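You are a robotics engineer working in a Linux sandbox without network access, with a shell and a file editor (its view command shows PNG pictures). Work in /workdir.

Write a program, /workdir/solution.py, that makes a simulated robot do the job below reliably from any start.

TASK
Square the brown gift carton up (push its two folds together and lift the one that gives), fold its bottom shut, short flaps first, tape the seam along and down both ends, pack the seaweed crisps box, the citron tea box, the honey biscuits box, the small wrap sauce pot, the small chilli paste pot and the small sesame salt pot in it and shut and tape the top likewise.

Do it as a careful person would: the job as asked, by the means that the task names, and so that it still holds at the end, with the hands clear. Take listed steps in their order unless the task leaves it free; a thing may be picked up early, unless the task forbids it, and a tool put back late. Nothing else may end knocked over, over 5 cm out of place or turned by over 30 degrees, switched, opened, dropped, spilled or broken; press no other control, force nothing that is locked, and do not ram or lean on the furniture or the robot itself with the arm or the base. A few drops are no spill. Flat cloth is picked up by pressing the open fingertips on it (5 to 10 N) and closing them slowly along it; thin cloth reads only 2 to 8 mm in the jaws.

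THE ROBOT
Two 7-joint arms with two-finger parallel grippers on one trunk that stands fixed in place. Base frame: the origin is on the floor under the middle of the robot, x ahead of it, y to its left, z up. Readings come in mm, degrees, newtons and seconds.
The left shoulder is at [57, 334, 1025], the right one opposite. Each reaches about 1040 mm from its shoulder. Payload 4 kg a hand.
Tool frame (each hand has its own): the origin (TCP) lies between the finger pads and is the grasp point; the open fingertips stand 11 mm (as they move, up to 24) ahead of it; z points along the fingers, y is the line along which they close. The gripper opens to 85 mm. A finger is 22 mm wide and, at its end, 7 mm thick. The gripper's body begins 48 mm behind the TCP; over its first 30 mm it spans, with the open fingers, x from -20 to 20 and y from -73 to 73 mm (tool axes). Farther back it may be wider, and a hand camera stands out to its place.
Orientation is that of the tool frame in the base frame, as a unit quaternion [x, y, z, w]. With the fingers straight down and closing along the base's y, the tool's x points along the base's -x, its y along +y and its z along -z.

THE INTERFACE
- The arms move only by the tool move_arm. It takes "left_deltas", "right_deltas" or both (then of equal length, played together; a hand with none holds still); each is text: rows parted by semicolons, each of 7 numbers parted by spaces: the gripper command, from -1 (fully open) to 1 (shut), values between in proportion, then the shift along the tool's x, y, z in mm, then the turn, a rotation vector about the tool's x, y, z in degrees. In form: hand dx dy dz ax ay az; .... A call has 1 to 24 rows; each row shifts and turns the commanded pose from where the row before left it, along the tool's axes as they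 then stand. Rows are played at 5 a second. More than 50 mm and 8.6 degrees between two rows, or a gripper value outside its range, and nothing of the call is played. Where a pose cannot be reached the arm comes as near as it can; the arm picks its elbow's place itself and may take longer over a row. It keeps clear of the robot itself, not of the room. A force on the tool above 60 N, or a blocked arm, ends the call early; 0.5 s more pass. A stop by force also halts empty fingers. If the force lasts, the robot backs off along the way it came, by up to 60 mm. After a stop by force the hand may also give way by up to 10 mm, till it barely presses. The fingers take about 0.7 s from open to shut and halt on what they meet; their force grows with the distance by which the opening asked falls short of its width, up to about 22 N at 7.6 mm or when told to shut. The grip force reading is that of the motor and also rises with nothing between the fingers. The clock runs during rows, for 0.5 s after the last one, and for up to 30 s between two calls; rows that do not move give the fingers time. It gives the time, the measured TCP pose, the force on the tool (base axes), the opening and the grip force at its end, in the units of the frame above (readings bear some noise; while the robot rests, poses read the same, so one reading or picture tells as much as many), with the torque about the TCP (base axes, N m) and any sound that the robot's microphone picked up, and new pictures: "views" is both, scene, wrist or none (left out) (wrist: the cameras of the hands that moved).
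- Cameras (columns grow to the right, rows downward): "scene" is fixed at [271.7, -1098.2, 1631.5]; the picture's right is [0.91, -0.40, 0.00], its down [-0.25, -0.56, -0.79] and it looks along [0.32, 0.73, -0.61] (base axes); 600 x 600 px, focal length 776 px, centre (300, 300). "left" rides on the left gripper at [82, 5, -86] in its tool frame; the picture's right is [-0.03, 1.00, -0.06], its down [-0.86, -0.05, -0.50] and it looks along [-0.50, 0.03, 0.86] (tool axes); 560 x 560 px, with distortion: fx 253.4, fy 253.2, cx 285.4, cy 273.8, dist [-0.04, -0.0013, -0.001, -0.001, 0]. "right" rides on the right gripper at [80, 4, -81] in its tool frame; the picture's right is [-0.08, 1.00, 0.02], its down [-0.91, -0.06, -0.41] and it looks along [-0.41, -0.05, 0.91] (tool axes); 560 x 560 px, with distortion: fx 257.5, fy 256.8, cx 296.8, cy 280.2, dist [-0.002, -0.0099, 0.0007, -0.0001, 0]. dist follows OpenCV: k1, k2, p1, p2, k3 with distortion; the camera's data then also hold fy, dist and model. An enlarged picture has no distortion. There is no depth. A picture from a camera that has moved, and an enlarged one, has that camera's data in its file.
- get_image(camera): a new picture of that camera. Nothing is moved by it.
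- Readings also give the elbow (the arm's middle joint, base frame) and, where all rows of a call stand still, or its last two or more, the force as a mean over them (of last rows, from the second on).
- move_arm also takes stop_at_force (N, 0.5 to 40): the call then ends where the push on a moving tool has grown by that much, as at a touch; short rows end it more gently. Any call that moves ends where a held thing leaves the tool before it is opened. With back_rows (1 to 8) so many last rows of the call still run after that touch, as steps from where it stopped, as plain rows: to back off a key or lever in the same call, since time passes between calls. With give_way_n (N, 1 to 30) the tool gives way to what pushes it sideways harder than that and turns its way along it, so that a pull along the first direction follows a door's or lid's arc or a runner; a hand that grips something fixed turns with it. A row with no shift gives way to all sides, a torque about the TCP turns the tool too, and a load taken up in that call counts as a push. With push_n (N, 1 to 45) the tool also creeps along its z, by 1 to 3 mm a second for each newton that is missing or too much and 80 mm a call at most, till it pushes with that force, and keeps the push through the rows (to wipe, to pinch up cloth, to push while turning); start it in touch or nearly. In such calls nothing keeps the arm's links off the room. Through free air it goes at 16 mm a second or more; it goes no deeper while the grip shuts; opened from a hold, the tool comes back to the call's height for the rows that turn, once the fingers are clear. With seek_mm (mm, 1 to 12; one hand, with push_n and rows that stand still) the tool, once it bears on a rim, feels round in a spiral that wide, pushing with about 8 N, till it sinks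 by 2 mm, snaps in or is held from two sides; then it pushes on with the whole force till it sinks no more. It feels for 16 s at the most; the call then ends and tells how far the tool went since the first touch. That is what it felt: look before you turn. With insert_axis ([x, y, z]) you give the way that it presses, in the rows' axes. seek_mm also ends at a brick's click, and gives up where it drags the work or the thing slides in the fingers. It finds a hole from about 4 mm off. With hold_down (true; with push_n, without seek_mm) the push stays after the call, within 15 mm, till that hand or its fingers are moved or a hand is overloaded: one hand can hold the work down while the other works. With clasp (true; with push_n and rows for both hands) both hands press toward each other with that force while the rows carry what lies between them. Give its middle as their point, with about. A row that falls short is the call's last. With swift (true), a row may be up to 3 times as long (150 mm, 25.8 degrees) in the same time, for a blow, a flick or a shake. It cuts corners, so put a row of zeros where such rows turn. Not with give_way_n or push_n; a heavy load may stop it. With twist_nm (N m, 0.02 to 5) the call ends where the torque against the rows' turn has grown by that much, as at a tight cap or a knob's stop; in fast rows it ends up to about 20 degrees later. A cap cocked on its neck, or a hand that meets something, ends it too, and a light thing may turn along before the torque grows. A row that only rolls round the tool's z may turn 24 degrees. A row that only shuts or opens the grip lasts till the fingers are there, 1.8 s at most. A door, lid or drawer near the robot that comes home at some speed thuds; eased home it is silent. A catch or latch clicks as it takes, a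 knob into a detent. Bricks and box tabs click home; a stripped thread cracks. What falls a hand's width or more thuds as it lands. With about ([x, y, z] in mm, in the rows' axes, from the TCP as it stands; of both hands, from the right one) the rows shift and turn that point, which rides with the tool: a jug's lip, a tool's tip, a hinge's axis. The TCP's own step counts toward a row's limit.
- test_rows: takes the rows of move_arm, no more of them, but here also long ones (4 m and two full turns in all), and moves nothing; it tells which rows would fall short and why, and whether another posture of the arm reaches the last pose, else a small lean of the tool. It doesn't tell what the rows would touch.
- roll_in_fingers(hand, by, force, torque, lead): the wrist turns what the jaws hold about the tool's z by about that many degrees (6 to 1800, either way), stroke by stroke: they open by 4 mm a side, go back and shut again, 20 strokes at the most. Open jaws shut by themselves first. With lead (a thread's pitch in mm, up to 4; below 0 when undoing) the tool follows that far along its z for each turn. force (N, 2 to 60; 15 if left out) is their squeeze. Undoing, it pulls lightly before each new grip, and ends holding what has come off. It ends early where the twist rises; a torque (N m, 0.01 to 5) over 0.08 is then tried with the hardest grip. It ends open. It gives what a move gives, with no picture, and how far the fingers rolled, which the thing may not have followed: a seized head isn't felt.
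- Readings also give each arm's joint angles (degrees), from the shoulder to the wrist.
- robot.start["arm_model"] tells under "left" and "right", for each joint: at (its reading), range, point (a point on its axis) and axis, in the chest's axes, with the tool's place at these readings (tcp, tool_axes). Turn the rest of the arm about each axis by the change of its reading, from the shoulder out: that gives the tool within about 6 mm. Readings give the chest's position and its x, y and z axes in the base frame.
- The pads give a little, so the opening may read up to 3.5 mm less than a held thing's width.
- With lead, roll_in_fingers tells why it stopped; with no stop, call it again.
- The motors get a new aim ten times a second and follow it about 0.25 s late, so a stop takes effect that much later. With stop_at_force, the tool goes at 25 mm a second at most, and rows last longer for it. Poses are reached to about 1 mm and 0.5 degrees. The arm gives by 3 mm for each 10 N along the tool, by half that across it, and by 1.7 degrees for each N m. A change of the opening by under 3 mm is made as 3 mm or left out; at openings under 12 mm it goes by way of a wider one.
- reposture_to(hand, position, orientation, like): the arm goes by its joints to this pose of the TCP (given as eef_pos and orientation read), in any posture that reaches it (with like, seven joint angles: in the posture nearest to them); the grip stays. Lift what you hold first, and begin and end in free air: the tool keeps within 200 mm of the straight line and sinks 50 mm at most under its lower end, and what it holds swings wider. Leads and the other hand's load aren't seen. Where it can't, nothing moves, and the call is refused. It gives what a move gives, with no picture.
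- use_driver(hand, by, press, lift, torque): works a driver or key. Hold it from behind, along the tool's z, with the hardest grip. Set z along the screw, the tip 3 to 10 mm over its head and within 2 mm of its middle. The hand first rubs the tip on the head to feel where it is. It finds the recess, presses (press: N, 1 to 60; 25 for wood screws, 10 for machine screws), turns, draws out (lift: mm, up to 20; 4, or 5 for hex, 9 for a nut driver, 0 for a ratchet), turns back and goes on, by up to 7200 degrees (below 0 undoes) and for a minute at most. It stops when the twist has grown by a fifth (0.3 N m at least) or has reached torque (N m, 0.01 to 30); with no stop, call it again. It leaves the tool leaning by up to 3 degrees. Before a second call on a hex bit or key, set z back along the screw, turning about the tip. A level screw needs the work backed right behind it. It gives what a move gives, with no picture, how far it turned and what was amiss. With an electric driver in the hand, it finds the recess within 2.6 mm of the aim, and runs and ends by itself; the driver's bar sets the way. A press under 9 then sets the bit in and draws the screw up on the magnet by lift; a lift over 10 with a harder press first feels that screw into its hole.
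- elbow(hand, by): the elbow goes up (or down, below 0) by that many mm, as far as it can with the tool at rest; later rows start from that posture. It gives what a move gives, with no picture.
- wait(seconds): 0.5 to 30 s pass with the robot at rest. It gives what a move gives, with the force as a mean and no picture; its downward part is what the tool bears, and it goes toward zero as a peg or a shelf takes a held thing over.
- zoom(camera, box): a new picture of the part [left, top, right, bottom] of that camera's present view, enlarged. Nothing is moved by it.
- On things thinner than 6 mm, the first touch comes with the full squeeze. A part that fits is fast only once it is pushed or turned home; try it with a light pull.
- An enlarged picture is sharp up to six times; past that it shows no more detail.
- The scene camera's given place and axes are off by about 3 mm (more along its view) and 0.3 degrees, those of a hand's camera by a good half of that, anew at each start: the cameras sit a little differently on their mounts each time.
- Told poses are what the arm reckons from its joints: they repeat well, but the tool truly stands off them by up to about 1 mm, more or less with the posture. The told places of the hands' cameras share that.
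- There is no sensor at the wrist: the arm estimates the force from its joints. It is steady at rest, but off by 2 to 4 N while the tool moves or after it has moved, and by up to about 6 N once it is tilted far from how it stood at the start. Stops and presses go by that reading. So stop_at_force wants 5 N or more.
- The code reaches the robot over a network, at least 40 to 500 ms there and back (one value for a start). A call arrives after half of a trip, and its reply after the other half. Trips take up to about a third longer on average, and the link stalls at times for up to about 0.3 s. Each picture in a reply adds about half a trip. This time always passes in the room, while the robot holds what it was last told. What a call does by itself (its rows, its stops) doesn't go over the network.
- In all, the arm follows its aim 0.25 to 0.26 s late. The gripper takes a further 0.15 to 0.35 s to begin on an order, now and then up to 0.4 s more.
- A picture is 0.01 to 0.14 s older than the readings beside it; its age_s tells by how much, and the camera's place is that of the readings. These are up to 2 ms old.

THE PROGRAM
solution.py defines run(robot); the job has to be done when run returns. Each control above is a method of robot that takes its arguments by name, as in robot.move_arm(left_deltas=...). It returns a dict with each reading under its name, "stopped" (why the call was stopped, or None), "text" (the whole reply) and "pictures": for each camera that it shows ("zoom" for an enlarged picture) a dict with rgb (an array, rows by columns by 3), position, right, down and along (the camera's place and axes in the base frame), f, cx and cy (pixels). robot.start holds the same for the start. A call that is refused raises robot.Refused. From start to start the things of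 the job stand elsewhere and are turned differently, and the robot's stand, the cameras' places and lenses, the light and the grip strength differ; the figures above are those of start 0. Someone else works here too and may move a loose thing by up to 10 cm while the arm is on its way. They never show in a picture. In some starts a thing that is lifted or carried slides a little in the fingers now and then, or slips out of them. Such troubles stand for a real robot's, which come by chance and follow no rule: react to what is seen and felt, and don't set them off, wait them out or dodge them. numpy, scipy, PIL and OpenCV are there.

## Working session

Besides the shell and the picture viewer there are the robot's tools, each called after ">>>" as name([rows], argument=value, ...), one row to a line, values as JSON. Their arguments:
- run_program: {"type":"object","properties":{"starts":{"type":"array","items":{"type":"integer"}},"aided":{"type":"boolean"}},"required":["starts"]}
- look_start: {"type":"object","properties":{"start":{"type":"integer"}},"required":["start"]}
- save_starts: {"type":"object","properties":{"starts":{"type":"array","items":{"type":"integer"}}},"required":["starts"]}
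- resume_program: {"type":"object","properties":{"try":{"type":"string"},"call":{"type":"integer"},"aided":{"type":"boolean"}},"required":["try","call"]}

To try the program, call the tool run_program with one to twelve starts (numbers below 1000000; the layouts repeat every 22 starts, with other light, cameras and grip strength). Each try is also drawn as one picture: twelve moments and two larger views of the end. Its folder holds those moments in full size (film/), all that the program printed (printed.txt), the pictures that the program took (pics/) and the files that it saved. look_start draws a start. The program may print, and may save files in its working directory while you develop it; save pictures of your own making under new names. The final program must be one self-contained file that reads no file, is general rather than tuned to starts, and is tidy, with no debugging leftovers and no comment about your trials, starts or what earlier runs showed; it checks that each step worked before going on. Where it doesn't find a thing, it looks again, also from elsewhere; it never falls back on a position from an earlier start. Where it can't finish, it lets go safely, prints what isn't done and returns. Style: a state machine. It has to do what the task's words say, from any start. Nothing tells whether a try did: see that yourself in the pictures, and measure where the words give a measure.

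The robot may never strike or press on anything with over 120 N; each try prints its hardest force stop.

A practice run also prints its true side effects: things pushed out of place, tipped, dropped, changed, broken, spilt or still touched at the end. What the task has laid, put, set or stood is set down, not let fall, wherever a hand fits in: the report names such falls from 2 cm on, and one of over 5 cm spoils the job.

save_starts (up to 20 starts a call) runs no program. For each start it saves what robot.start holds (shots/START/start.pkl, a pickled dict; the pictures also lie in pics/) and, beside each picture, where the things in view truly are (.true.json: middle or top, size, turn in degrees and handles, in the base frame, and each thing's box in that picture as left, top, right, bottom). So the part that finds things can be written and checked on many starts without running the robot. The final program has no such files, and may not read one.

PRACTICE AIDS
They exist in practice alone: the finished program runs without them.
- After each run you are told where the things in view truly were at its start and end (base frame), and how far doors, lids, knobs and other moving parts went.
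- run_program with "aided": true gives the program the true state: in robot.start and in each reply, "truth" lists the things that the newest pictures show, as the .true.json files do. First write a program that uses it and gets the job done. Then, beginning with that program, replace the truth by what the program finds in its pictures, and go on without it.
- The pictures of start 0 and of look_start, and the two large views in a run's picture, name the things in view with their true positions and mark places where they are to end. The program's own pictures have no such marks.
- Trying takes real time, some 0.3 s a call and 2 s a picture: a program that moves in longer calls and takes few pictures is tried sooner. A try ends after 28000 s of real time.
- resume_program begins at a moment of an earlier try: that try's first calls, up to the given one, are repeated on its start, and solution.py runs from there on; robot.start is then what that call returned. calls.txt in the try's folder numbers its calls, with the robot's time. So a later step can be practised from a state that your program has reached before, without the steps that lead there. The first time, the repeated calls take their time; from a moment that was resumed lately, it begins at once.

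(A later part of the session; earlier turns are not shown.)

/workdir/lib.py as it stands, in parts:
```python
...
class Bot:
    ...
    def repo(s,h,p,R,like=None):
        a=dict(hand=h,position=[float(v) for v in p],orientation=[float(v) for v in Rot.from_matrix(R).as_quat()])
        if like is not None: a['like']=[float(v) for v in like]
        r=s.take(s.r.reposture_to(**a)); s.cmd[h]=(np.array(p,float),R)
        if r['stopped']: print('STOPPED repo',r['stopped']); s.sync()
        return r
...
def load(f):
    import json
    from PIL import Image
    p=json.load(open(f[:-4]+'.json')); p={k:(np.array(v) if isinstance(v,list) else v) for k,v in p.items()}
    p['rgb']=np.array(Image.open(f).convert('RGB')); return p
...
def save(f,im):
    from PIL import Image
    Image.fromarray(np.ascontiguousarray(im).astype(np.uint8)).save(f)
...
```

View /workdir/v/a.png

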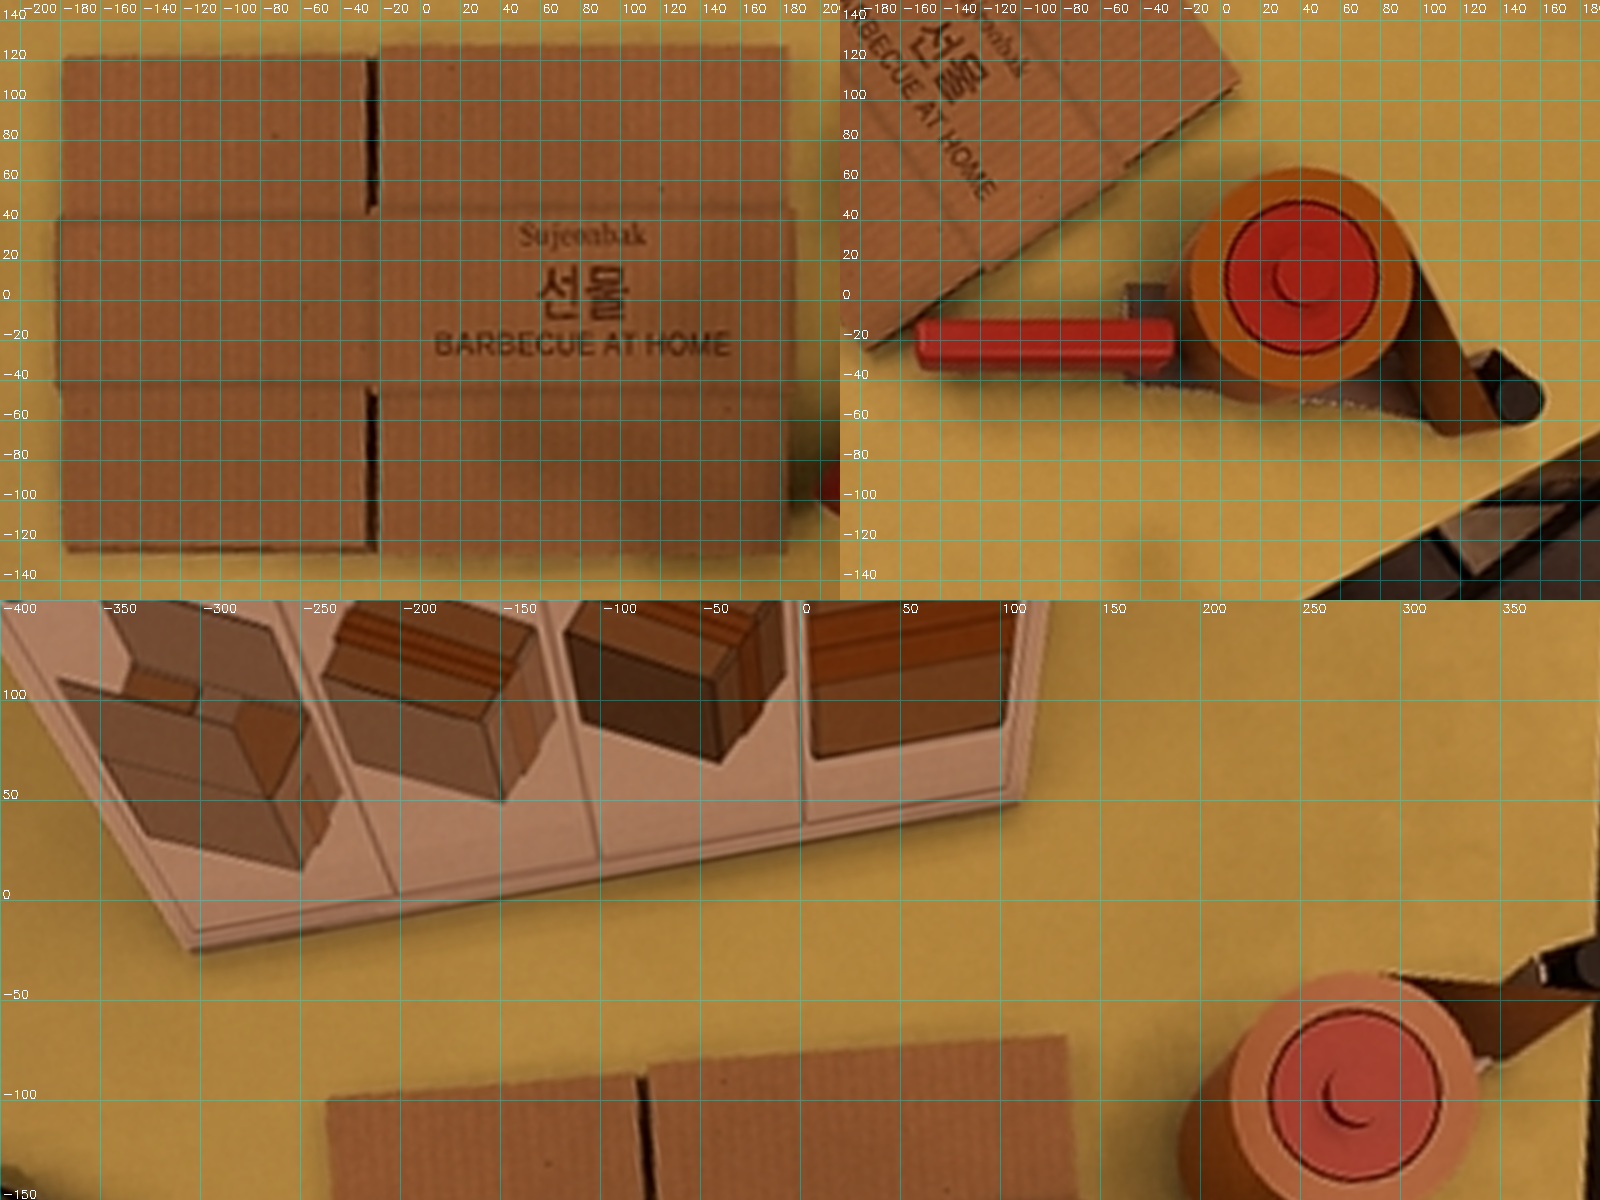

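```bash
cd /workdir; cat > src/a_base.py <<'E'
"""Square up a flat gift carton, shut and tape its bottom, pack six goods, shut and tape its top.

Lengths are in mm and angles in degrees. A pose is a pair (position, rotation matrix) in the base frame.
Everything is found with the hand cameras, by fitting the edges of simple models to their pictures.
"""
from collections import namedtuple
from itertools import product

import cv2
import numpy as np
from scipy.spatial.transform import Rotation

HANDS = ('left', 'right')
SIDE = {'left': -1, 'right': 1}
OTHER = {'left': 'right', 'right': 'left'}
X, Y, UP = np.eye(3)


class Trouble(Exception):
    """A step did not come off."""


# ---------------------------------------------------------------- geometry

Solid = namedtuple('Solid', 'centre axes half')


def sind(angle):
    return np.sin(np.radians(angle))


def cosd(angle):
    return np.cos(np.radians(angle))


def norm(vector):
    return np.linalg.norm(vector, axis=-1)


def unit(vector):
    vector = np.asarray(vector, float)
    return vector / norm(vector)[..., None]


def turn(axis, angle):
    return Rotation.from_rotvec(unit(axis) * np.radians(angle)).as_matrix()


def heading(yaw):
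    return np.array([cosd(yaw), sind(yaw), 0.0])


def yaw_of(vector):
    return np.degrees(np.arctan2(vector[1], vector[0]))


def frame(z, x):
    """The rotation with this z axis whose x axis is as near to x as can be."""
    z = unit(z)
    x = unit(x - (x @ z) * z)
    return np.column_stack([x, np.cross(z, x), z])


def steps(start, end, step):
    """Evenly spaced values from start to end, both included."""
    return np.linspace(start, end, 1 + max(1, int(np.ceil(abs(end - start) / step))))


def block(centre, size, axes=np.eye(3)):
    return Solid(np.asarray(centre, float), axes, np.asarray(size, float) / 2)


def placed(solids, position, axes):
    return [Solid(position + axes @ s.centre, axes @ s.axes, s.half) for s in solids]


def carried(balls, positions, rotations):
    """Balls (x, y, z, radius) of a moving frame, in the base frame at each of its poses."""
    centres = balls[:, :3] @ np.swapaxes(rotations, -1, -2) + np.asarray(positions)[..., None, :]
    return np.concatenate([centres, np.broadcast_to(balls[:, 3:], centres.shape[:-1] + (1,))], -1)


def gap_to_solids(balls, solids):
    gap = np.full(balls.shape[:-2], 999.0)
    for solid in solids:
        outside = np.abs((balls[..., :3] - solid.centre) @ solid.axes) - solid.half
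        distance = norm(np.maximum(outside, 0)) + np.minimum(outside.max(-1), 0)
        gap = np.minimum(gap, (distance - balls[..., 3]).min(-1))
    return gap


def gap_to_balls(balls, others):
    a, b = balls[..., :3], others[:, :3]
    distance = np.sqrt(np.abs((a * a).sum(-1)[..., None] + (b * b).sum(-1) - 2 * a @ b.T))
    return (distance - balls[..., 3:] - others[:, 3]).min((-1, -2))


def pose_change(a, b):
    """Shift and rotation vector (degrees) that lead from pose a to pose b, in the axes of a."""
    return a[1].T @ (b[0] - a[0]), np.degrees(Rotation.from_matrix(a[1].T @ b[1]).as_rotvec())


def fill_in(paths, step, twist):
    """Subdivide equally long lists of poses in step with each other; their first poses are left out."""
    filled = [[] for _ in paths]
    for i in range(len(paths[0]) - 1):
        changes = [pose_change(path[i], path[i + 1]) for path in paths]
        count = max(1, int(np.ceil(max(max(norm(d) / step, norm(r) / twist) for d, r in changes))))
        shares = np.arange(1, count + 1)[:, None] / count
        for out, path, (shift, spin) in zip(filled, paths, changes):
            position, axes = path[i]
            spins = Rotation.from_rotvec(np.radians(spin) * shares).as_matrix()
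            out += zip(position + shares * (axes @ shift), axes @ spins)
    return filled


def shifted(pose, offset):
    return pose[0] + offset, pose[1]


def backed(pose, distance):
    """The pose drawn back along its own z axis."""
    return shifted(pose, -distance * pose[1][:, 2])


E
cat > src/b_robot.py <<'E'
# ---------------------------------------------------------------- the robot

def fingertip(width):
    """How far the fingertips stand ahead of the TCP at this opening."""
    return np.sqrt(57.15 ** 2 - (width / 2 - 5) ** 2) - 32.1


def touching(point, axes, push, width=0):
    """The pose in which the fingertips, centred on the point, reach just as far as it along the push."""
    lead = 11 * abs(axes[:, 0] @ push) + (width / 2 + 7) * abs(axes[:, 1] @ push)
    return point - lead * push - fingertip(width) * axes[:, 2], axes


def hand_balls(width):
    """Balls that fill the gripper, its camera and the wrist, in the tool frame."""
    pad, tip = width / 2, fingertip(width)
    knuckle, joint = np.array([pad + 25, tip - 50]), np.array([55 + pad / 6, -63 - 0.565 * pad])
    half = [(x, pad + 3.5, tip - 3.5, 3.5) for x in (-7.5, 7.5)]
    half += [(x, pad + 6.5, tip - back, 6.5) for x in (-4.5, 4.5) for back in (12, 22, 32)]
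    half += [(x, *place, 8) for x in (-7, 7) for place in np.linspace(knuckle, joint, 4)]
    half += [(0, pad + 14, tip - 44, 11), (0, 18, -68, 20), (0, 35, -85, 20), (45, 20, -156, 28)]
    half += [(-41, 8, -94, 13), (-41, 8, -112, 13)]
    middle = [(0, 0, -108, 38), (85, 0, -101, 22), (62, 0, -132, 18), (58, 0, -156, 24)]
    middle += [(0, 0, -back, 47) for back in (150, 190, 230, 270)]
    return np.array(half + [(x, -y, z, r) for x, y, z, r in half] + middle, float)


class Arm:
    """Kinematics of one arm; postures are rows of joint angles in radians."""

    def __init__(self, model, chest):
        self.rest = np.radians(model['at'])
        self.low, self.high = np.radians(model['range']).T
        self.low[:3], self.high[[0, 2]] = np.radians([-130, -30, -140]), np.radians([130, 140])
        self.points, self.tcp = np.array(model['point']) + chest, np.array(model['tcp']) + chest
        self.axes, self.shoulder = unit(model['axis']), self.points[1]
        self.tool = Rotation.from_matrix(np.array(model['tool_axes']).T).as_matrix()
        self.cross = np.array([np.cross(np.eye(3), axis) for axis in self.axes])

    def forward(self, postures):
        """Tool positions, tool rotations, joint places and joint axes."""
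        change = (np.atleast_2d(postures) - self.rest)[..., None, None]
        spins = np.eye(3) + np.sin(change) * self.cross + (1 - np.cos(change)) * (self.cross @ self.cross)
        rotation, offset = np.tile(np.eye(3), (len(change), 1, 1)), 0.0
        places, axes = np.empty((2, len(change), 7, 3))
        for i in range(7):
            places[:, i], axes[:, i] = rotation @ self.points[i] + offset, rotation @ self.axes[i]
            rotation = rotation @ spins[:, i]
            offset = places[:, i] - rotation @ self.points[i]
        return rotation @ self.tcp + offset, rotation @ self.tool, places, axes

    def solve(self, postures, pose, rounds):
        """Draw the postures to the pose; gives them and how far each falls short."""
        for left in range(rounds, -1, -1):
            tool, rotation, places, axes = self.forward(postures)
            spin = Rotation.from_matrix(pose[1] @ rotation.transpose(0, 2, 1)).as_rotvec()
            error = np.hstack([(pose[0] - tool) / 300, spin])
            if not left or norm(error).max() < 1e-3:
                return postures, 300 * norm(error)
            jacobian = np.concatenate([np.cross(axes, tool[:, None] - places) / 300, axes], 2)
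            damped = jacobian.transpose(0, 2, 1) @ jacobian + 2e-3 * np.eye(6)
            move = (jacobian @ np.linalg.solve(damped, error[..., None]))[..., 0]
            postures = postures + move * np.minimum(1, 0.5 / (np.abs(move).max(1, keepdims=True) + 1e-9))

    def ease(self, postures, short):
        """Degrees to spare before a joint's end, a stretched elbow, a straight wrist or a low elbow."""
        spare = np.degrees(np.minimum(postures - self.low, self.high - postures)).min(1)
        elbow_height = self.forward(postures)[2][:, 3, 2] - self.shoulder[2]
        bends = np.degrees(np.abs(postures))
        spare = np.min([spare, bends[:, 3] - 15, bends[:, 5] + 5, (elbow_height + 40) / 6], 0)
        return np.where(short < 3, np.minimum(spare, 30), -50 - short)

    def follow(self, poses, seeds=None):
        """Ways of the joints through the poses, and the ease of each, the easiest first."""
        if seeds is None:
            seeds = np.random.default_rng(0).uniform([-1.5, .2, -1.5, .5, -3, -2, -3], [1.5, 1.4, 1.5, 2.2, 3, 2, 3], (90, 7))
        postures, short = self.solve(np.atleast_2d(seeds), poses[0], 35)
        postures = (postures + np.pi) % (2 * np.pi) - np.pi
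        ease = self.ease(postures, short)
        keep = np.argsort(-ease)[:max(1, (ease > 0).sum())]
        ways, ease = [postures[keep]], ease[keep]
        for pose in fill_in([poses], 50, 14)[0]:
            postures, short = self.solve(ways[-1], pose, 5)
            ways.append(postures)
            ease = np.minimum(ease, self.ease(postures, short))
        order = np.argsort(-ease)
        return np.stack(ways, 1)[order], ease[order]

    def balls(self, postures, hand):
        """Balls that fill the arm and the hand at each posture."""
        tool, rotation, places, _ = self.forward(postures)
        links = np.concatenate([np.linspace(places[:, a], places[:, b], 7, axis=1) for a, b in ((1, 3), (3, 5))], 1)
        links = np.concatenate([links, np.full(links.shape[:2] + (1,), 56.0)], 2)
        return np.concatenate([links, carried(hand, tool, rotation)], 1)


class Rig:
    """The two arms: what they were told, what they read, and how they get about."""

    def __init__(self, robot):
        self.robot, self.reading, self.heard = robot, dict(robot.start), ''
        chest = np.array(robot.start['chest position'])
        self.arm = {h: Arm(robot.start['arm_model'][h], chest) for h in HANDS}
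        self.trunk = block(chest - 500 * UP, (300, 900, 960))
        self.aim = {h: self.pose(h) for h in HANDS}
        self.opening = {h: self.width(h) for h in HANDS}
        self.load = {h: np.empty((0, 4)) for h in HANDS}

    def call(self, name, **arguments):
        reply = getattr(self.robot, name)(**arguments)
        self.reading.update(reply)
        self.heard += ' '.join(line for line in reply['text'].split('\n') if line.startswith('heard'))
        return reply

    def pose(self, hand):
        rotation = Rotation.from_quat(self.reading[hand + '_orientation']).as_matrix()
        return np.array(self.reading[hand + '_eef_pos'], float), rotation

    def posture(self, hand):
        return np.radians(self.reading[hand + '_joint angles'])

    def width(self, hand):
        return float(np.clip(self.reading[hand + '_width'], 0, 85))

    def force(self, hand):
        return np.array(self.reading[hand + '_wrist_force'], float)

    def lag(self, hand, point=np.zeros(3)):
        """How far a point of the tool is held back from its aim: a fine measure of contact."""
        (position, axes), (aim, aim_axes) = self.pose(hand), self.aim[hand]
        return position + axes @ point - aim - aim_axes @ point

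    def hand(self, hand):
        return np.vstack([hand_balls(self.width(hand)), self.load[hand]])

    def balls(self, hand):
        return self.arm[hand].balls(self.posture(hand), self.hand(hand))[0]

    def move(self, paths, step=25, twist=7, rest=0, stop_at_force=None):
        """Lead the hands through their lists of poses, by at most step and twist a row.

        With stop_at_force it tells whether the move ended at a touch; any other early end is a Trouble.
        """
        filled = fill_in([[self.aim[h]] + list(path) for h, path in paths.items()], step, twist)
        filled = [path + path[-1:] * rest for path in filled]
        for first in range(0, len(filled[0]), 24):
            arguments = {'stop_at_force': stop_at_force} if stop_at_force else {}
            for hand, path in zip(paths, filled):
                rows = []
                for pose in path[first:first + 24]:
                    row = (1 - self.opening[hand] / 42.5, *np.concatenate(pose_change(self.aim[hand], pose)))
                    rows.append(' '.join('%.4f' % value for value in row))
                    self.aim[hand] = pose
                arguments[hand + '_deltas'] = ';'.join(rows)
            reply = self.call('move_arm', **arguments)
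            why = reply['stopped'] or ('out of reach' in reply['text'] and 'a pose was out of reach')
            if why:
                touched = 'as was asked' in why
                self.aim.update({h: self.pose(h) for h in (paths if touched else HANDS)})
                if not touched:
                    raise Trouble(why)
                return True
        return False

    def go(self, hand, *poses, **options):
        return self.move({hand: poses}, **options)

    def shift(self, hand, offset, **options):
        return self.go(hand, shifted(self.aim[hand], offset), **options)

    def jaws(self, **widths):
        widths = {h: width for h, width in widths.items() if abs(width - self.opening[h]) > 0.5}
        if widths:
            self.opening.update(widths)
            self.move({h: [self.aim[h]] for h in widths})

    def wait(self, seconds):
        self.call('wait', seconds=seconds)

    def room(self, hand, postures, solids):
        """The arm's least distance from the solids, the trunk and the other arm at each posture."""
        balls = self.arm[hand].balls(postures, self.hand(hand))
        trunk = gap_to_solids(balls[:, 5:], [self.trunk])
        return np.min([gap_to_solids(balls, solids), trunk, gap_to_balls(balls, self.balls(OTHER[hand])) - 10], 0)

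    def best(self, hand, options, solids, width, wanted=12):
        """Of options (choice, cost, poses), the choice whose poses are clear and easy, and its merit."""
        arm, rated = self.arm[hand], []
        balls = np.vstack([hand_balls(width), self.load[hand]])
        for choice, cost, poses in options:
            reach = max(norm(backed(pose, 310)[0] - arm.shoulder) for pose in poses)
            if reach < 728:
                along = poses[:1] + fill_in([poses], 12, 10)[0]
                gap = gap_to_solids(carried(balls, *map(np.array, zip(*along))), solids).min()
                rated.append((2 * min(gap - wanted, 0) + 8 * min(gap, 0) - cost, choice, poses))
        winner = None, -np.inf
        for merit, choice, poses in sorted(rated, key=lambda entry: -entry[0])[:40]:
            if merit > winner[1] + 1:
                ease = arm.follow(poses)[1][0]
                merit += min(ease - 18, 0)
                if ease > 1 and merit > winner[1]:
                    winner = choice, merit
        return winner

    def approach(self, hand, poses, solids):
        """Bring the hand to the first pose, in a posture from which it can go through the others."""
        ways, ease = self.arm[hand].follow(poses)
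        ways, ease, now = ways[ease > 0], ease[ease > 0], self.posture(hand)
        if not len(ways):
            raise Trouble('the %s hand cannot reach its work' % hand)
        room = np.array([self.room(hand, way[::3], []).min() for way in ways])
        elbow = self.arm[hand].forward(ways[:, 0])[2][:, 3, 2]
        merit = np.minimum(ease, 22) + np.minimum(room, 60) / 3 + elbow / 40 - 1.5 * np.abs(ways[:, 0] - now).max(1)
        for i in np.argsort(-merit)[:5]:
            if self.travel(hand, ways[i, 0], poses[0], solids):
                return
        raise Trouble('the %s hand finds no free way to its work' % hand)

    def travel(self, hand, goal, pose, solids):
        """Go to a posture by the joints, round whatever is in the way."""
        arm, start = self.arm[hand], self.posture(hand)
        ends = self.room(hand, np.array([start, goal]), solids)
        scatter = np.random.default_rng(0).normal(size=(160, 7)) * np.linspace(0, 0.8, 160)[:, None]
        for via in np.clip((start + goal) / 2 + scatter, arm.low + 0.1, arm.high - 0.1):
            if self.room(hand, via, solids)[0] < min(30, ends.min() - 3):
                continue
            count = 3 + int(np.abs([via - start, via - goal]).max() / 0.09)
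            way = np.vstack([np.linspace(start, via, count)[:-1], np.linspace(via, goal, count)])
            tool, rotation = arm.forward(way)[:2]
            needed = np.min([ends[0] - 3 + norm(tool - tool[0]) / 8, ends[1] - 3 + norm(tool - tool[-1]) / 8], 0)
            if (self.room(hand, way, solids) >= np.minimum(needed, 30)).all():
                break
        else:
            return False
        rotation[-1], tool[-1] = pose[1], pose[0]
        for i in self.waypoints(way, tool):
            try:
                reply = self.call('reposture_to', hand=hand, position=tool[i].tolist(), like=np.degrees(way[i]).tolist(),
                                  orientation=Rotation.from_matrix(rotation[i]).as_quat().tolist())
            except self.robot.Refused:
                return False
            self.aim[hand] = self.pose(hand) if reply['stopped'] else (tool[i], rotation[i])
            if reply['stopped']:
                raise Trouble(reply['stopped'])
        return True

    @staticmethod
    def waypoints(way, tool):
        """Cut a way into pieces that are straight for the joints and nearly so for the tool."""
        first = 0
        for i in range(2, len(way)):
            bend = np.abs(np.linspace(way[first], way[i], i + 1 - first) - way[first:i + 1]).max()
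            stray = norm(np.linspace(tool[first], tool[i], i + 1 - first) - tool[first:i + 1]).max()
            sag = min(tool[first, 2], tool[i, 2]) - tool[first:i + 1, 2].min()
            if bend > 0.01 or stray > 140 or sag > 30:
                first = i - 1
                yield first
        yield len(way) - 1

    def view(self, hand, centre=None, radius=0):
        """A picture from the hand's camera, enlarged to what lies within the radius of the centre."""
        lens = self.robot.start['pictures'][hand]
        box = [0, 0, *lens['rgb'].shape[1::-1]]
        if centre is not None:
            position, axes = self.pose(hand)
            start = Rotation.from_quat(self.robot.start[hand + '_orientation']).as_matrix()
            ray = start @ axes.T @ (centre - position) + self.robot.start[hand + '_eef_pos'] - lens['position']
            depth = max(ray @ lens['along'], 1)
            half = int(np.clip(lens['f'] * radius * norm(ray) / depth ** 2, 50, box[2] / 2))
            spot = lens['f'] * np.array([ray @ lens['right'], ray @ lens['down']]) / depth + (lens['cx'], lens['cy'])
            column, row = np.clip(spot, half, box[2] - half).astype(int).tolist()
            box = [column - half, row - half, column + half, row + half]
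        picture = self.call('zoom', camera=hand, box=box)['pictures']['zoom']
        return View(picture, np.vstack([self.balls(h) for h in HANDS]))


E
cat > src/c_sight.py <<'E'
# ---------------------------------------------------------------- sight

class View:
    """A picture without distortion, its camera, and a map of its edges that leaves out the robot."""

    def __init__(self, picture, robot_balls):
        self.rgb = picture['rgb'].astype(np.float32)
        self.eye = np.asarray(picture['position'], float)
        self.axes = np.column_stack([picture[key] for key in ('right', 'down', 'along')])
        self.focal, self.middle = picture['f'], np.array([picture['cx'], picture['cy']]) - 0.5
        rows, columns = self.rgb.shape[:2]
        pixels = np.stack(np.meshgrid(np.arange(2, columns, 5), np.arange(2, rows, 5)), -1)
        rays = unit(np.dstack([(pixels - self.middle) / self.focal, np.ones(pixels.shape[:2])])) @ self.axes.T
        to_ball, radius = robot_balls[:, :3] - self.eye, robot_balls[:, 3] + 5
        ahead = to_ball @ self.axes[:, 2] > 25
        hidden = (rays @ to_ball[ahead].T > np.sqrt(np.abs(norm(to_ball) ** 2 - radius ** 2))[ahead]).any(-1)
        self.free = cv2.resize((~hidden).astype(np.float32), (columns, rows))
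        self.maps = {0: self.edge_map() * self.free[..., None]}

    def edge_map(self):
        """Each edge as a vector at twice the angle of its normal, of length up to 1 whatever its contrast."""
        smooth = cv2.GaussianBlur(np.log(self.rgb + 40), (0, 0), 1.1)
        gx, gy = cv2.Sobel(smooth, -1, 1, 0, scale=1 / 8), cv2.Sobel(smooth, -1, 0, 1, scale=1 / 8)
        xx, xy, yy = (gx * gx).sum(2), (gx * gy).sum(2), (gy * gy).sum(2)
        scale = cv2.dilate(xx + yy, np.ones((5, 5))) + 12 * np.median(xx + yy) + 1e-4
        return np.dstack([(xx - yy) / scale, 2 * xy / scale])

    def pixel(self, points):
        local = (points - self.eye) @ self.axes
        return self.focal * local[..., :2] / np.maximum(local[..., 2:], 1e-2) + self.middle

    def read(self, image, points):
        """The image's values at the points; zero outside the picture."""
        pixels = np.clip(self.pixel(points), -9, 9999).astype(np.float32)
        values = cv2.remap(image, pixels.reshape(-1, pixels.shape[-2], 2), None, cv2.INTER_LINEAR)
        return values.reshape(points.shape[:-1] + image.shape[2:])

    def unhidden(self, points, solids):
        seen = np.ones(len(points), bool)
        for solid in solids:
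            start, ray = (points - solid.centre) @ solid.axes, (self.eye - points) @ solid.axes + 1e-9
            a, b = (solid.half - 0.4 - start) / ray, (0.4 - solid.half - start) / ray
            seen &= np.maximum(np.minimum(a, b).max(1), 0) > np.minimum(np.maximum(a, b).min(1), 1)
        return seen

    def match(self, points, directions, blur):
        """How well the picture bears out an edge at each point (-1 to 1), within about blur mm."""
        sigma = blur * self.focal / norm(points.reshape(-1, 3)[::7].mean(0) - self.eye)
        level = int(np.clip(np.round(2 * np.log2(sigma + 1e-3) + 1), 0, 10))
        if level not in self.maps:
            sigma = 2 ** ((level - 1) / 2)
            self.maps[level] = cv2.GaussianBlur(self.maps[0], (0, 0), sigma) * np.hypot(1, sigma / 2).item()
        edges = self.read(self.maps[level], points)
        dx, dy = np.moveaxis(self.pixel(points + directions) - self.pixel(points), -1, 0)
        agreement = (edges[..., 0] * (dy * dy - dx * dx) - edges[..., 1] * 2 * dx * dy) / (dx * dx + dy * dy + 1e-9)
        return np.tanh(1.3 * agreement)


def line(*corners, spacing=9):
    """Points along a chain of straight edges, each with its direction: rows of six numbers."""
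    parts = []
    for a, b in zip(np.array(corners[:-1], float), np.array(corners[1:], float)):
        count = max(1, int(norm(b - a) / spacing))
        points = a + (b - a) * (np.arange(count)[:, None] + 0.5) / count
        parts.append(np.hstack([points, np.tile(unit(b - a), (count, 1))]))
    return np.vstack(parts)


def circle(centre, radius, spacing=7):
    angles = np.linspace(0, 360, int(2 * np.pi * radius / spacing), endpoint=False)
    return np.array([(*(centre + radius * heading(a)), *heading(a + 90)) for a in angles])


def outline(solid, spacing=9):
    """The edges of a solid, but for very short ones."""
    parts = []
    for axis in np.flatnonzero(solid.half > 5):
        count = int(2 * solid.half[axis] / spacing)
        grid = np.array(list(product((2 * np.arange(count) + 1) / count - 1, (-1, 1), (-1, 1))))
        points = solid.centre + np.roll(grid, axis, 1) * solid.half @ solid.axes.T
        parts.append(np.hstack([points, np.tile(solid.axes[:, axis], (len(points), 1))]))
    return np.vstack(parts)


class Thing:
    """Something on the table: its foot point, its yaw, and its shape in its own upright frame."""

    def __init__(self, foot, yaw):
        self.foot, self.yaw, self.score = np.array(foot, float), float(yaw), 0.0

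    @property
    def axes(self):
        return turn(UP, self.yaw)

    def at(self, x, y, z):
        return self.foot + self.axes @ (x, y, z)

    def shape(self):
        """Solids that hold the thing."""
        raise NotImplementedError

    def solids(self):
        return placed(self.shape(), self.foot, self.axes)

    def edges(self):
        return np.vstack([outline(solid) for solid in self.shape()])

    def screens(self):
        """Solids that hide its own edges."""
        return self.solids()

    def rate(self, views, places, blur, screens=()):
        """For each place (x, y, z, yaw), the share of the thing's edges that the views bear out."""
        edges, axes, screens = self.edges(), self.axes, self.screens() + list(screens)
        spins = Rotation.from_rotvec(np.radians(places[:, 3:]) * UP).as_matrix().transpose(0, 2, 1)
        total, seen, expected = np.zeros(len(places)), np.zeros(len(places)), 1
        for view in views:
            shown = edges[view.unhidden(self.foot + edges[:, :3] @ axes.T, screens)]
            shown = shown[np.random.default_rng(0).permutation(len(shown))[:max(70, 120000 // len(places))]]
            expected += len(shown)
            for first in range(0, len(places) if len(shown) else 0, 4000):
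                part = slice(first, first + 4000)
                points = shown[:, :3] @ spins[part] + places[part, None, :3]
                total[part] += view.match(points, shown[:, 3:] @ spins[part], blur).sum(1)
                seen[part] += view.read(view.free, points).sum(1)
        return total / (0.7 * seen + 0.3 * expected)

    def settle(self, views, blurs=(3, 1.5, 0.7), rise=False, screens=()):
        """Move the thing to where it fits best nearby; with rise, also up or down."""
        lever = np.radians(norm(self.edges()[:, :2]).max())
        moves = np.array(list(product((0, -1, 1), (0, -1, 1), (0, -1, 1) if rise else (0,), (0, -1 / lever, 1 / lever))))
        for blur in blurs:
            for _ in range(6):
                places = np.append(self.foot, self.yaw) + np.vstack([moves * blur / 3, moves * blur])
                scores = self.rate(views, places, blur, screens)
                best = scores.argmax()
                self.foot, self.yaw, self.score = places[best, :3], places[best, 3], scores[best]
                if best == 0:
                    break
        return self.score

    def seek(self, views, reach, swing, blur=6, rise=False, screens=()):
        """Search within reach (x, y) and swing of the thing's present place."""
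        lever = np.radians(norm(self.edges()[:, :2]).mean())
        spans = [steps(-r, r, 1.5 * blur) for r in np.broadcast_to(reach, 2)]
        moves = np.array(list(product(*spans, (0,), steps(-swing, swing, 1.7 * blur / lever) if swing else (0,))))
        starts = [np.append(self.foot, self.yaw)]
        places = starts[0] + moves
        scores = self.rate(views, places, blur, screens)
        for _ in range(4):
            starts.append(places[scores.argmax()])
            scores[norm((places - starts[-1]) * (1, 1, 1, lever)) < 3 * blur] = -9
        fits = []
        for place in starts:
            self.foot, self.yaw = place[:3], place[3]
            self.settle(views, (0.6 * blur, 1.5), rise, screens)
            fits.append((self.score, self.foot, self.yaw))
        self.score, self.foot, self.yaw = max(fits, key=lambda fit: fit[0])
        return self.settle(views, (0.7,), rise, screens)


class FlatCarton(Thing):
    """The folded carton: x runs from its left fold to its right one, y toward its top flaps."""

    def shape(self):
        return [block((0, 0, 6), (370, 252, 12))]

    def screens(self):
        return []

    def edges(self):
        parts = [line((-186, -42, 6), (-186, 42, 6)), line((186, -45, 12), (186, 45, 12))]
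        for s in (-1, 1):
            parts.append(line((-182.5, 45 * s, 7), (-182.5, 123 * s, 7), (-27.5, 123 * s, 12.5), (-27.5, 45 * s, 12.5)))
            parts.append(line((-22.5, 47 * s, 12.5), (-22.5, 126.5 * s, 12.5), (182.5, 126.5 * s, 12.5), (182.5, 47 * s, 12.5)))
        return np.vstack(parts)


class Gun(Thing):
    """The tape gun on its side: x runs from its handle to its nose."""
    ROLLER = np.array([141.5, -50.5, 32.0])
    ROLLER_RADIUS = 12

    def shape(self):
        roll = [block((36, 10, 29), (105, 44, 58), turn(UP, yaw)) for yaw in (0, 45, 90, 135)]
        return roll + [block((-88, -16.5, 29), (130, 22, 34)), block((112, -32, 29), (84, 62, 58)),
                       block((-20, -17, 2), (56, 50, 4))]

    def screens(self):
        return []

    def edges(self):
        handle = line((-151, -27, 43), (-25, -27, 43), (-25, -6, 43), (-151, -6, 43), (-151, -27, 43), spacing=5)
        return np.vstack([handle, circle((36, 10, 55), 52.5), circle((36, 10, 55), 37), circle((141.5, -50.5, 57), 12, 4)])


class Tray(Thing):
    def shape(self):
        return [block((0, 0, 6), (180, 250, 12))]

    def edges(self):
        return np.vstack([line((90 * s, -110, 12), (90 * s, 110, 12)) for s in (-1, 1)] +
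                         [line((-75, 125 * s, 12), (75, 125 * s, 12)) for s in (-1, 1)])


class Sign(Thing):
    """The instruction board behind the work: x runs along its lower edge, y away from its reader."""
    SLOPE = turn(X, -20)

    def shape(self):
        return [block(self.SLOPE @ (0, 40, 150), (425, 80, 300), self.SLOPE)]

    def screens(self):
        return []

    def edges(self):
        rules = [line((x, 0, 0), (x, 0, 0) + self.SLOPE @ (0, 0, 120)) for x in (-209, -103, 0, 103, 209)]
        return np.vstack(rules + [line((-210, 0, 1), (210, 0, 1), spacing=6)])


E
cat > dev.py <<'E'
import glob,pickle,time,sys,json
exec(''.join(open(f).read() for f in sorted(glob.glob('/workdir/src/*.py'))))
np.set_printoptions(precision=1,suppress=True,linewidth=200)
from PIL import Image
def draw(view,things,screens=()):
    im=view.rgb*(.6+.4*view.free[...,None]); im=np.ascontiguousarray(im).astype(np.uint8)
    for t in things:
        e=t.edges(); P=t.foot+e[:,:3]@t.axes.T; P=P[view.unhidden(P,t.screens()+list(screens))]
        for x,y in np.clip(view.pixel(P),-99,999): cv2.circle(im,(int(x*8),int(y*8)),8,(0,255,255),-1,cv2.LINE_AA,3)
    return im
def sheet(ims,cols=3,f='/workdir/v/a.png',size=None):
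    if size: ims=[cv2.resize(i,(size,size),interpolation=cv2.INTER_AREA) for i in ims]
    ims=list(ims)+[ims[0]*0]*(-len(ims)%cols)
    Image.fromarray(np.vstack([np.hstack(ims[i:i+cols]) for i in range(0,len(ims),cols)])).save(f)
E
cat > t1.py <<'E'
from dev import *
ims=[]
for n in (3,14,19):
    pics,T=pickle.load(open(f'runs/027_start{n}/survey.pkl','rb'))
    V=[]
    for p in pics[1::2]:
        A=np.column_stack([p[k] for k in('right','down','along')]); z=A@[0,-sind(26),cosd(26)]; R=frame(z,-A[:,1])
        V.append(View(p,carried(hand_balls(85),p['position']-R@[81,4,-83],R)))
    t=time.time()
    f=FlatCarton((650,-280,740),-95); f.seek(V,(130,300),45,8,True); zt=f.foot[2]
    g=Gun((700,f.foot[1]-280,zt),0); g.seek(V,(150,150),60,7)
    tr=Tray((680,f.foot[1]+380,zt),0); tr.seek(V,(150,170),90,8)
    s=Sign((880,f.foot[1],zt),-90); s.seek(V,(120,200),40,8)
    C=T['carton']; c=np.array(C['centre'])+80*heading(C['yaw']); c[2]=C['foot_top_z'][0]
    print(n,'t %.1f'%(time.time()-t),'flat',f.foot-c,round(f.yaw-C['yaw'],1),round(f.score,2),*[(o.foot[:2]-T[k]['centre'][:2],round((o.yaw-T[k]['yaw']+90)%180-90,1),round(o.score,2)) for o,k in((g,'red tape gun'),(tr,'goods tray')) if k in T],s.foot,s.yaw,s.score)
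    out=[]
    for a in (10,15,20,25,30,35):
        Sign.SLOPE=turn(X,-a); out.append(round(s.settle(V),2))
    print(out); Sign.SLOPE=turn(X,-20); s.settle(V)
    ims+=[draw(v,[f,g,tr,s]) for v in V[2:]]
sheet(ims)
E
python3 t1.py
```

```text
3 t 4.2 flat [-3.9  3.7  3.8] 0.0 0.43 (array([-4.7,  5.1]), np.float64(1.2), np.float64(0.29)) (array([-4.5, -5.3]), np.float64(0.7), np.float64(0.36)) [ 855.  -367.8  736.8] -120.5956076160829 0.38189675767730974
[np.float64(0.36), np.float64(0.37), np.float64(0.38), np.float64(0.4), np.float64(0.4), np.float64(0.4)]
14 t 3.9 flat [-1.6 -2.   0.9] -0.2 0.51 (array([-1.4, -1.7]), np.float64(0.8), np.float64(0.43)) (array([-1.8, -0.7]), np.float64(0.3), np.float64(0.51)) [ 909.9 -201.5  731.9] -79.97006332592603 0.5252490634608823
[np.float64(0.47), np.float64(0.5), np.float64(0.53), np.float64(0.53), np.float64(0.52), np.float64(0.5)]
19 t 3.9 flat [ 1.9 -0.5  2.1] -0.2 0.53 (array([ 0.2, -0.4]), np.float64(0.1), np.float64(0.4)) (array([0.6, 0.8]), np.float64(0.5), np.float64(0.5)) [ 981.3 -139.1  732.1] -109.03025563160102 0.3385899869723645
[np.float64(0.32), np.float64(0.34), np.float64(0.34), np.float64(0.33), np.float64(0.35), np.float64(0.34)]
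```

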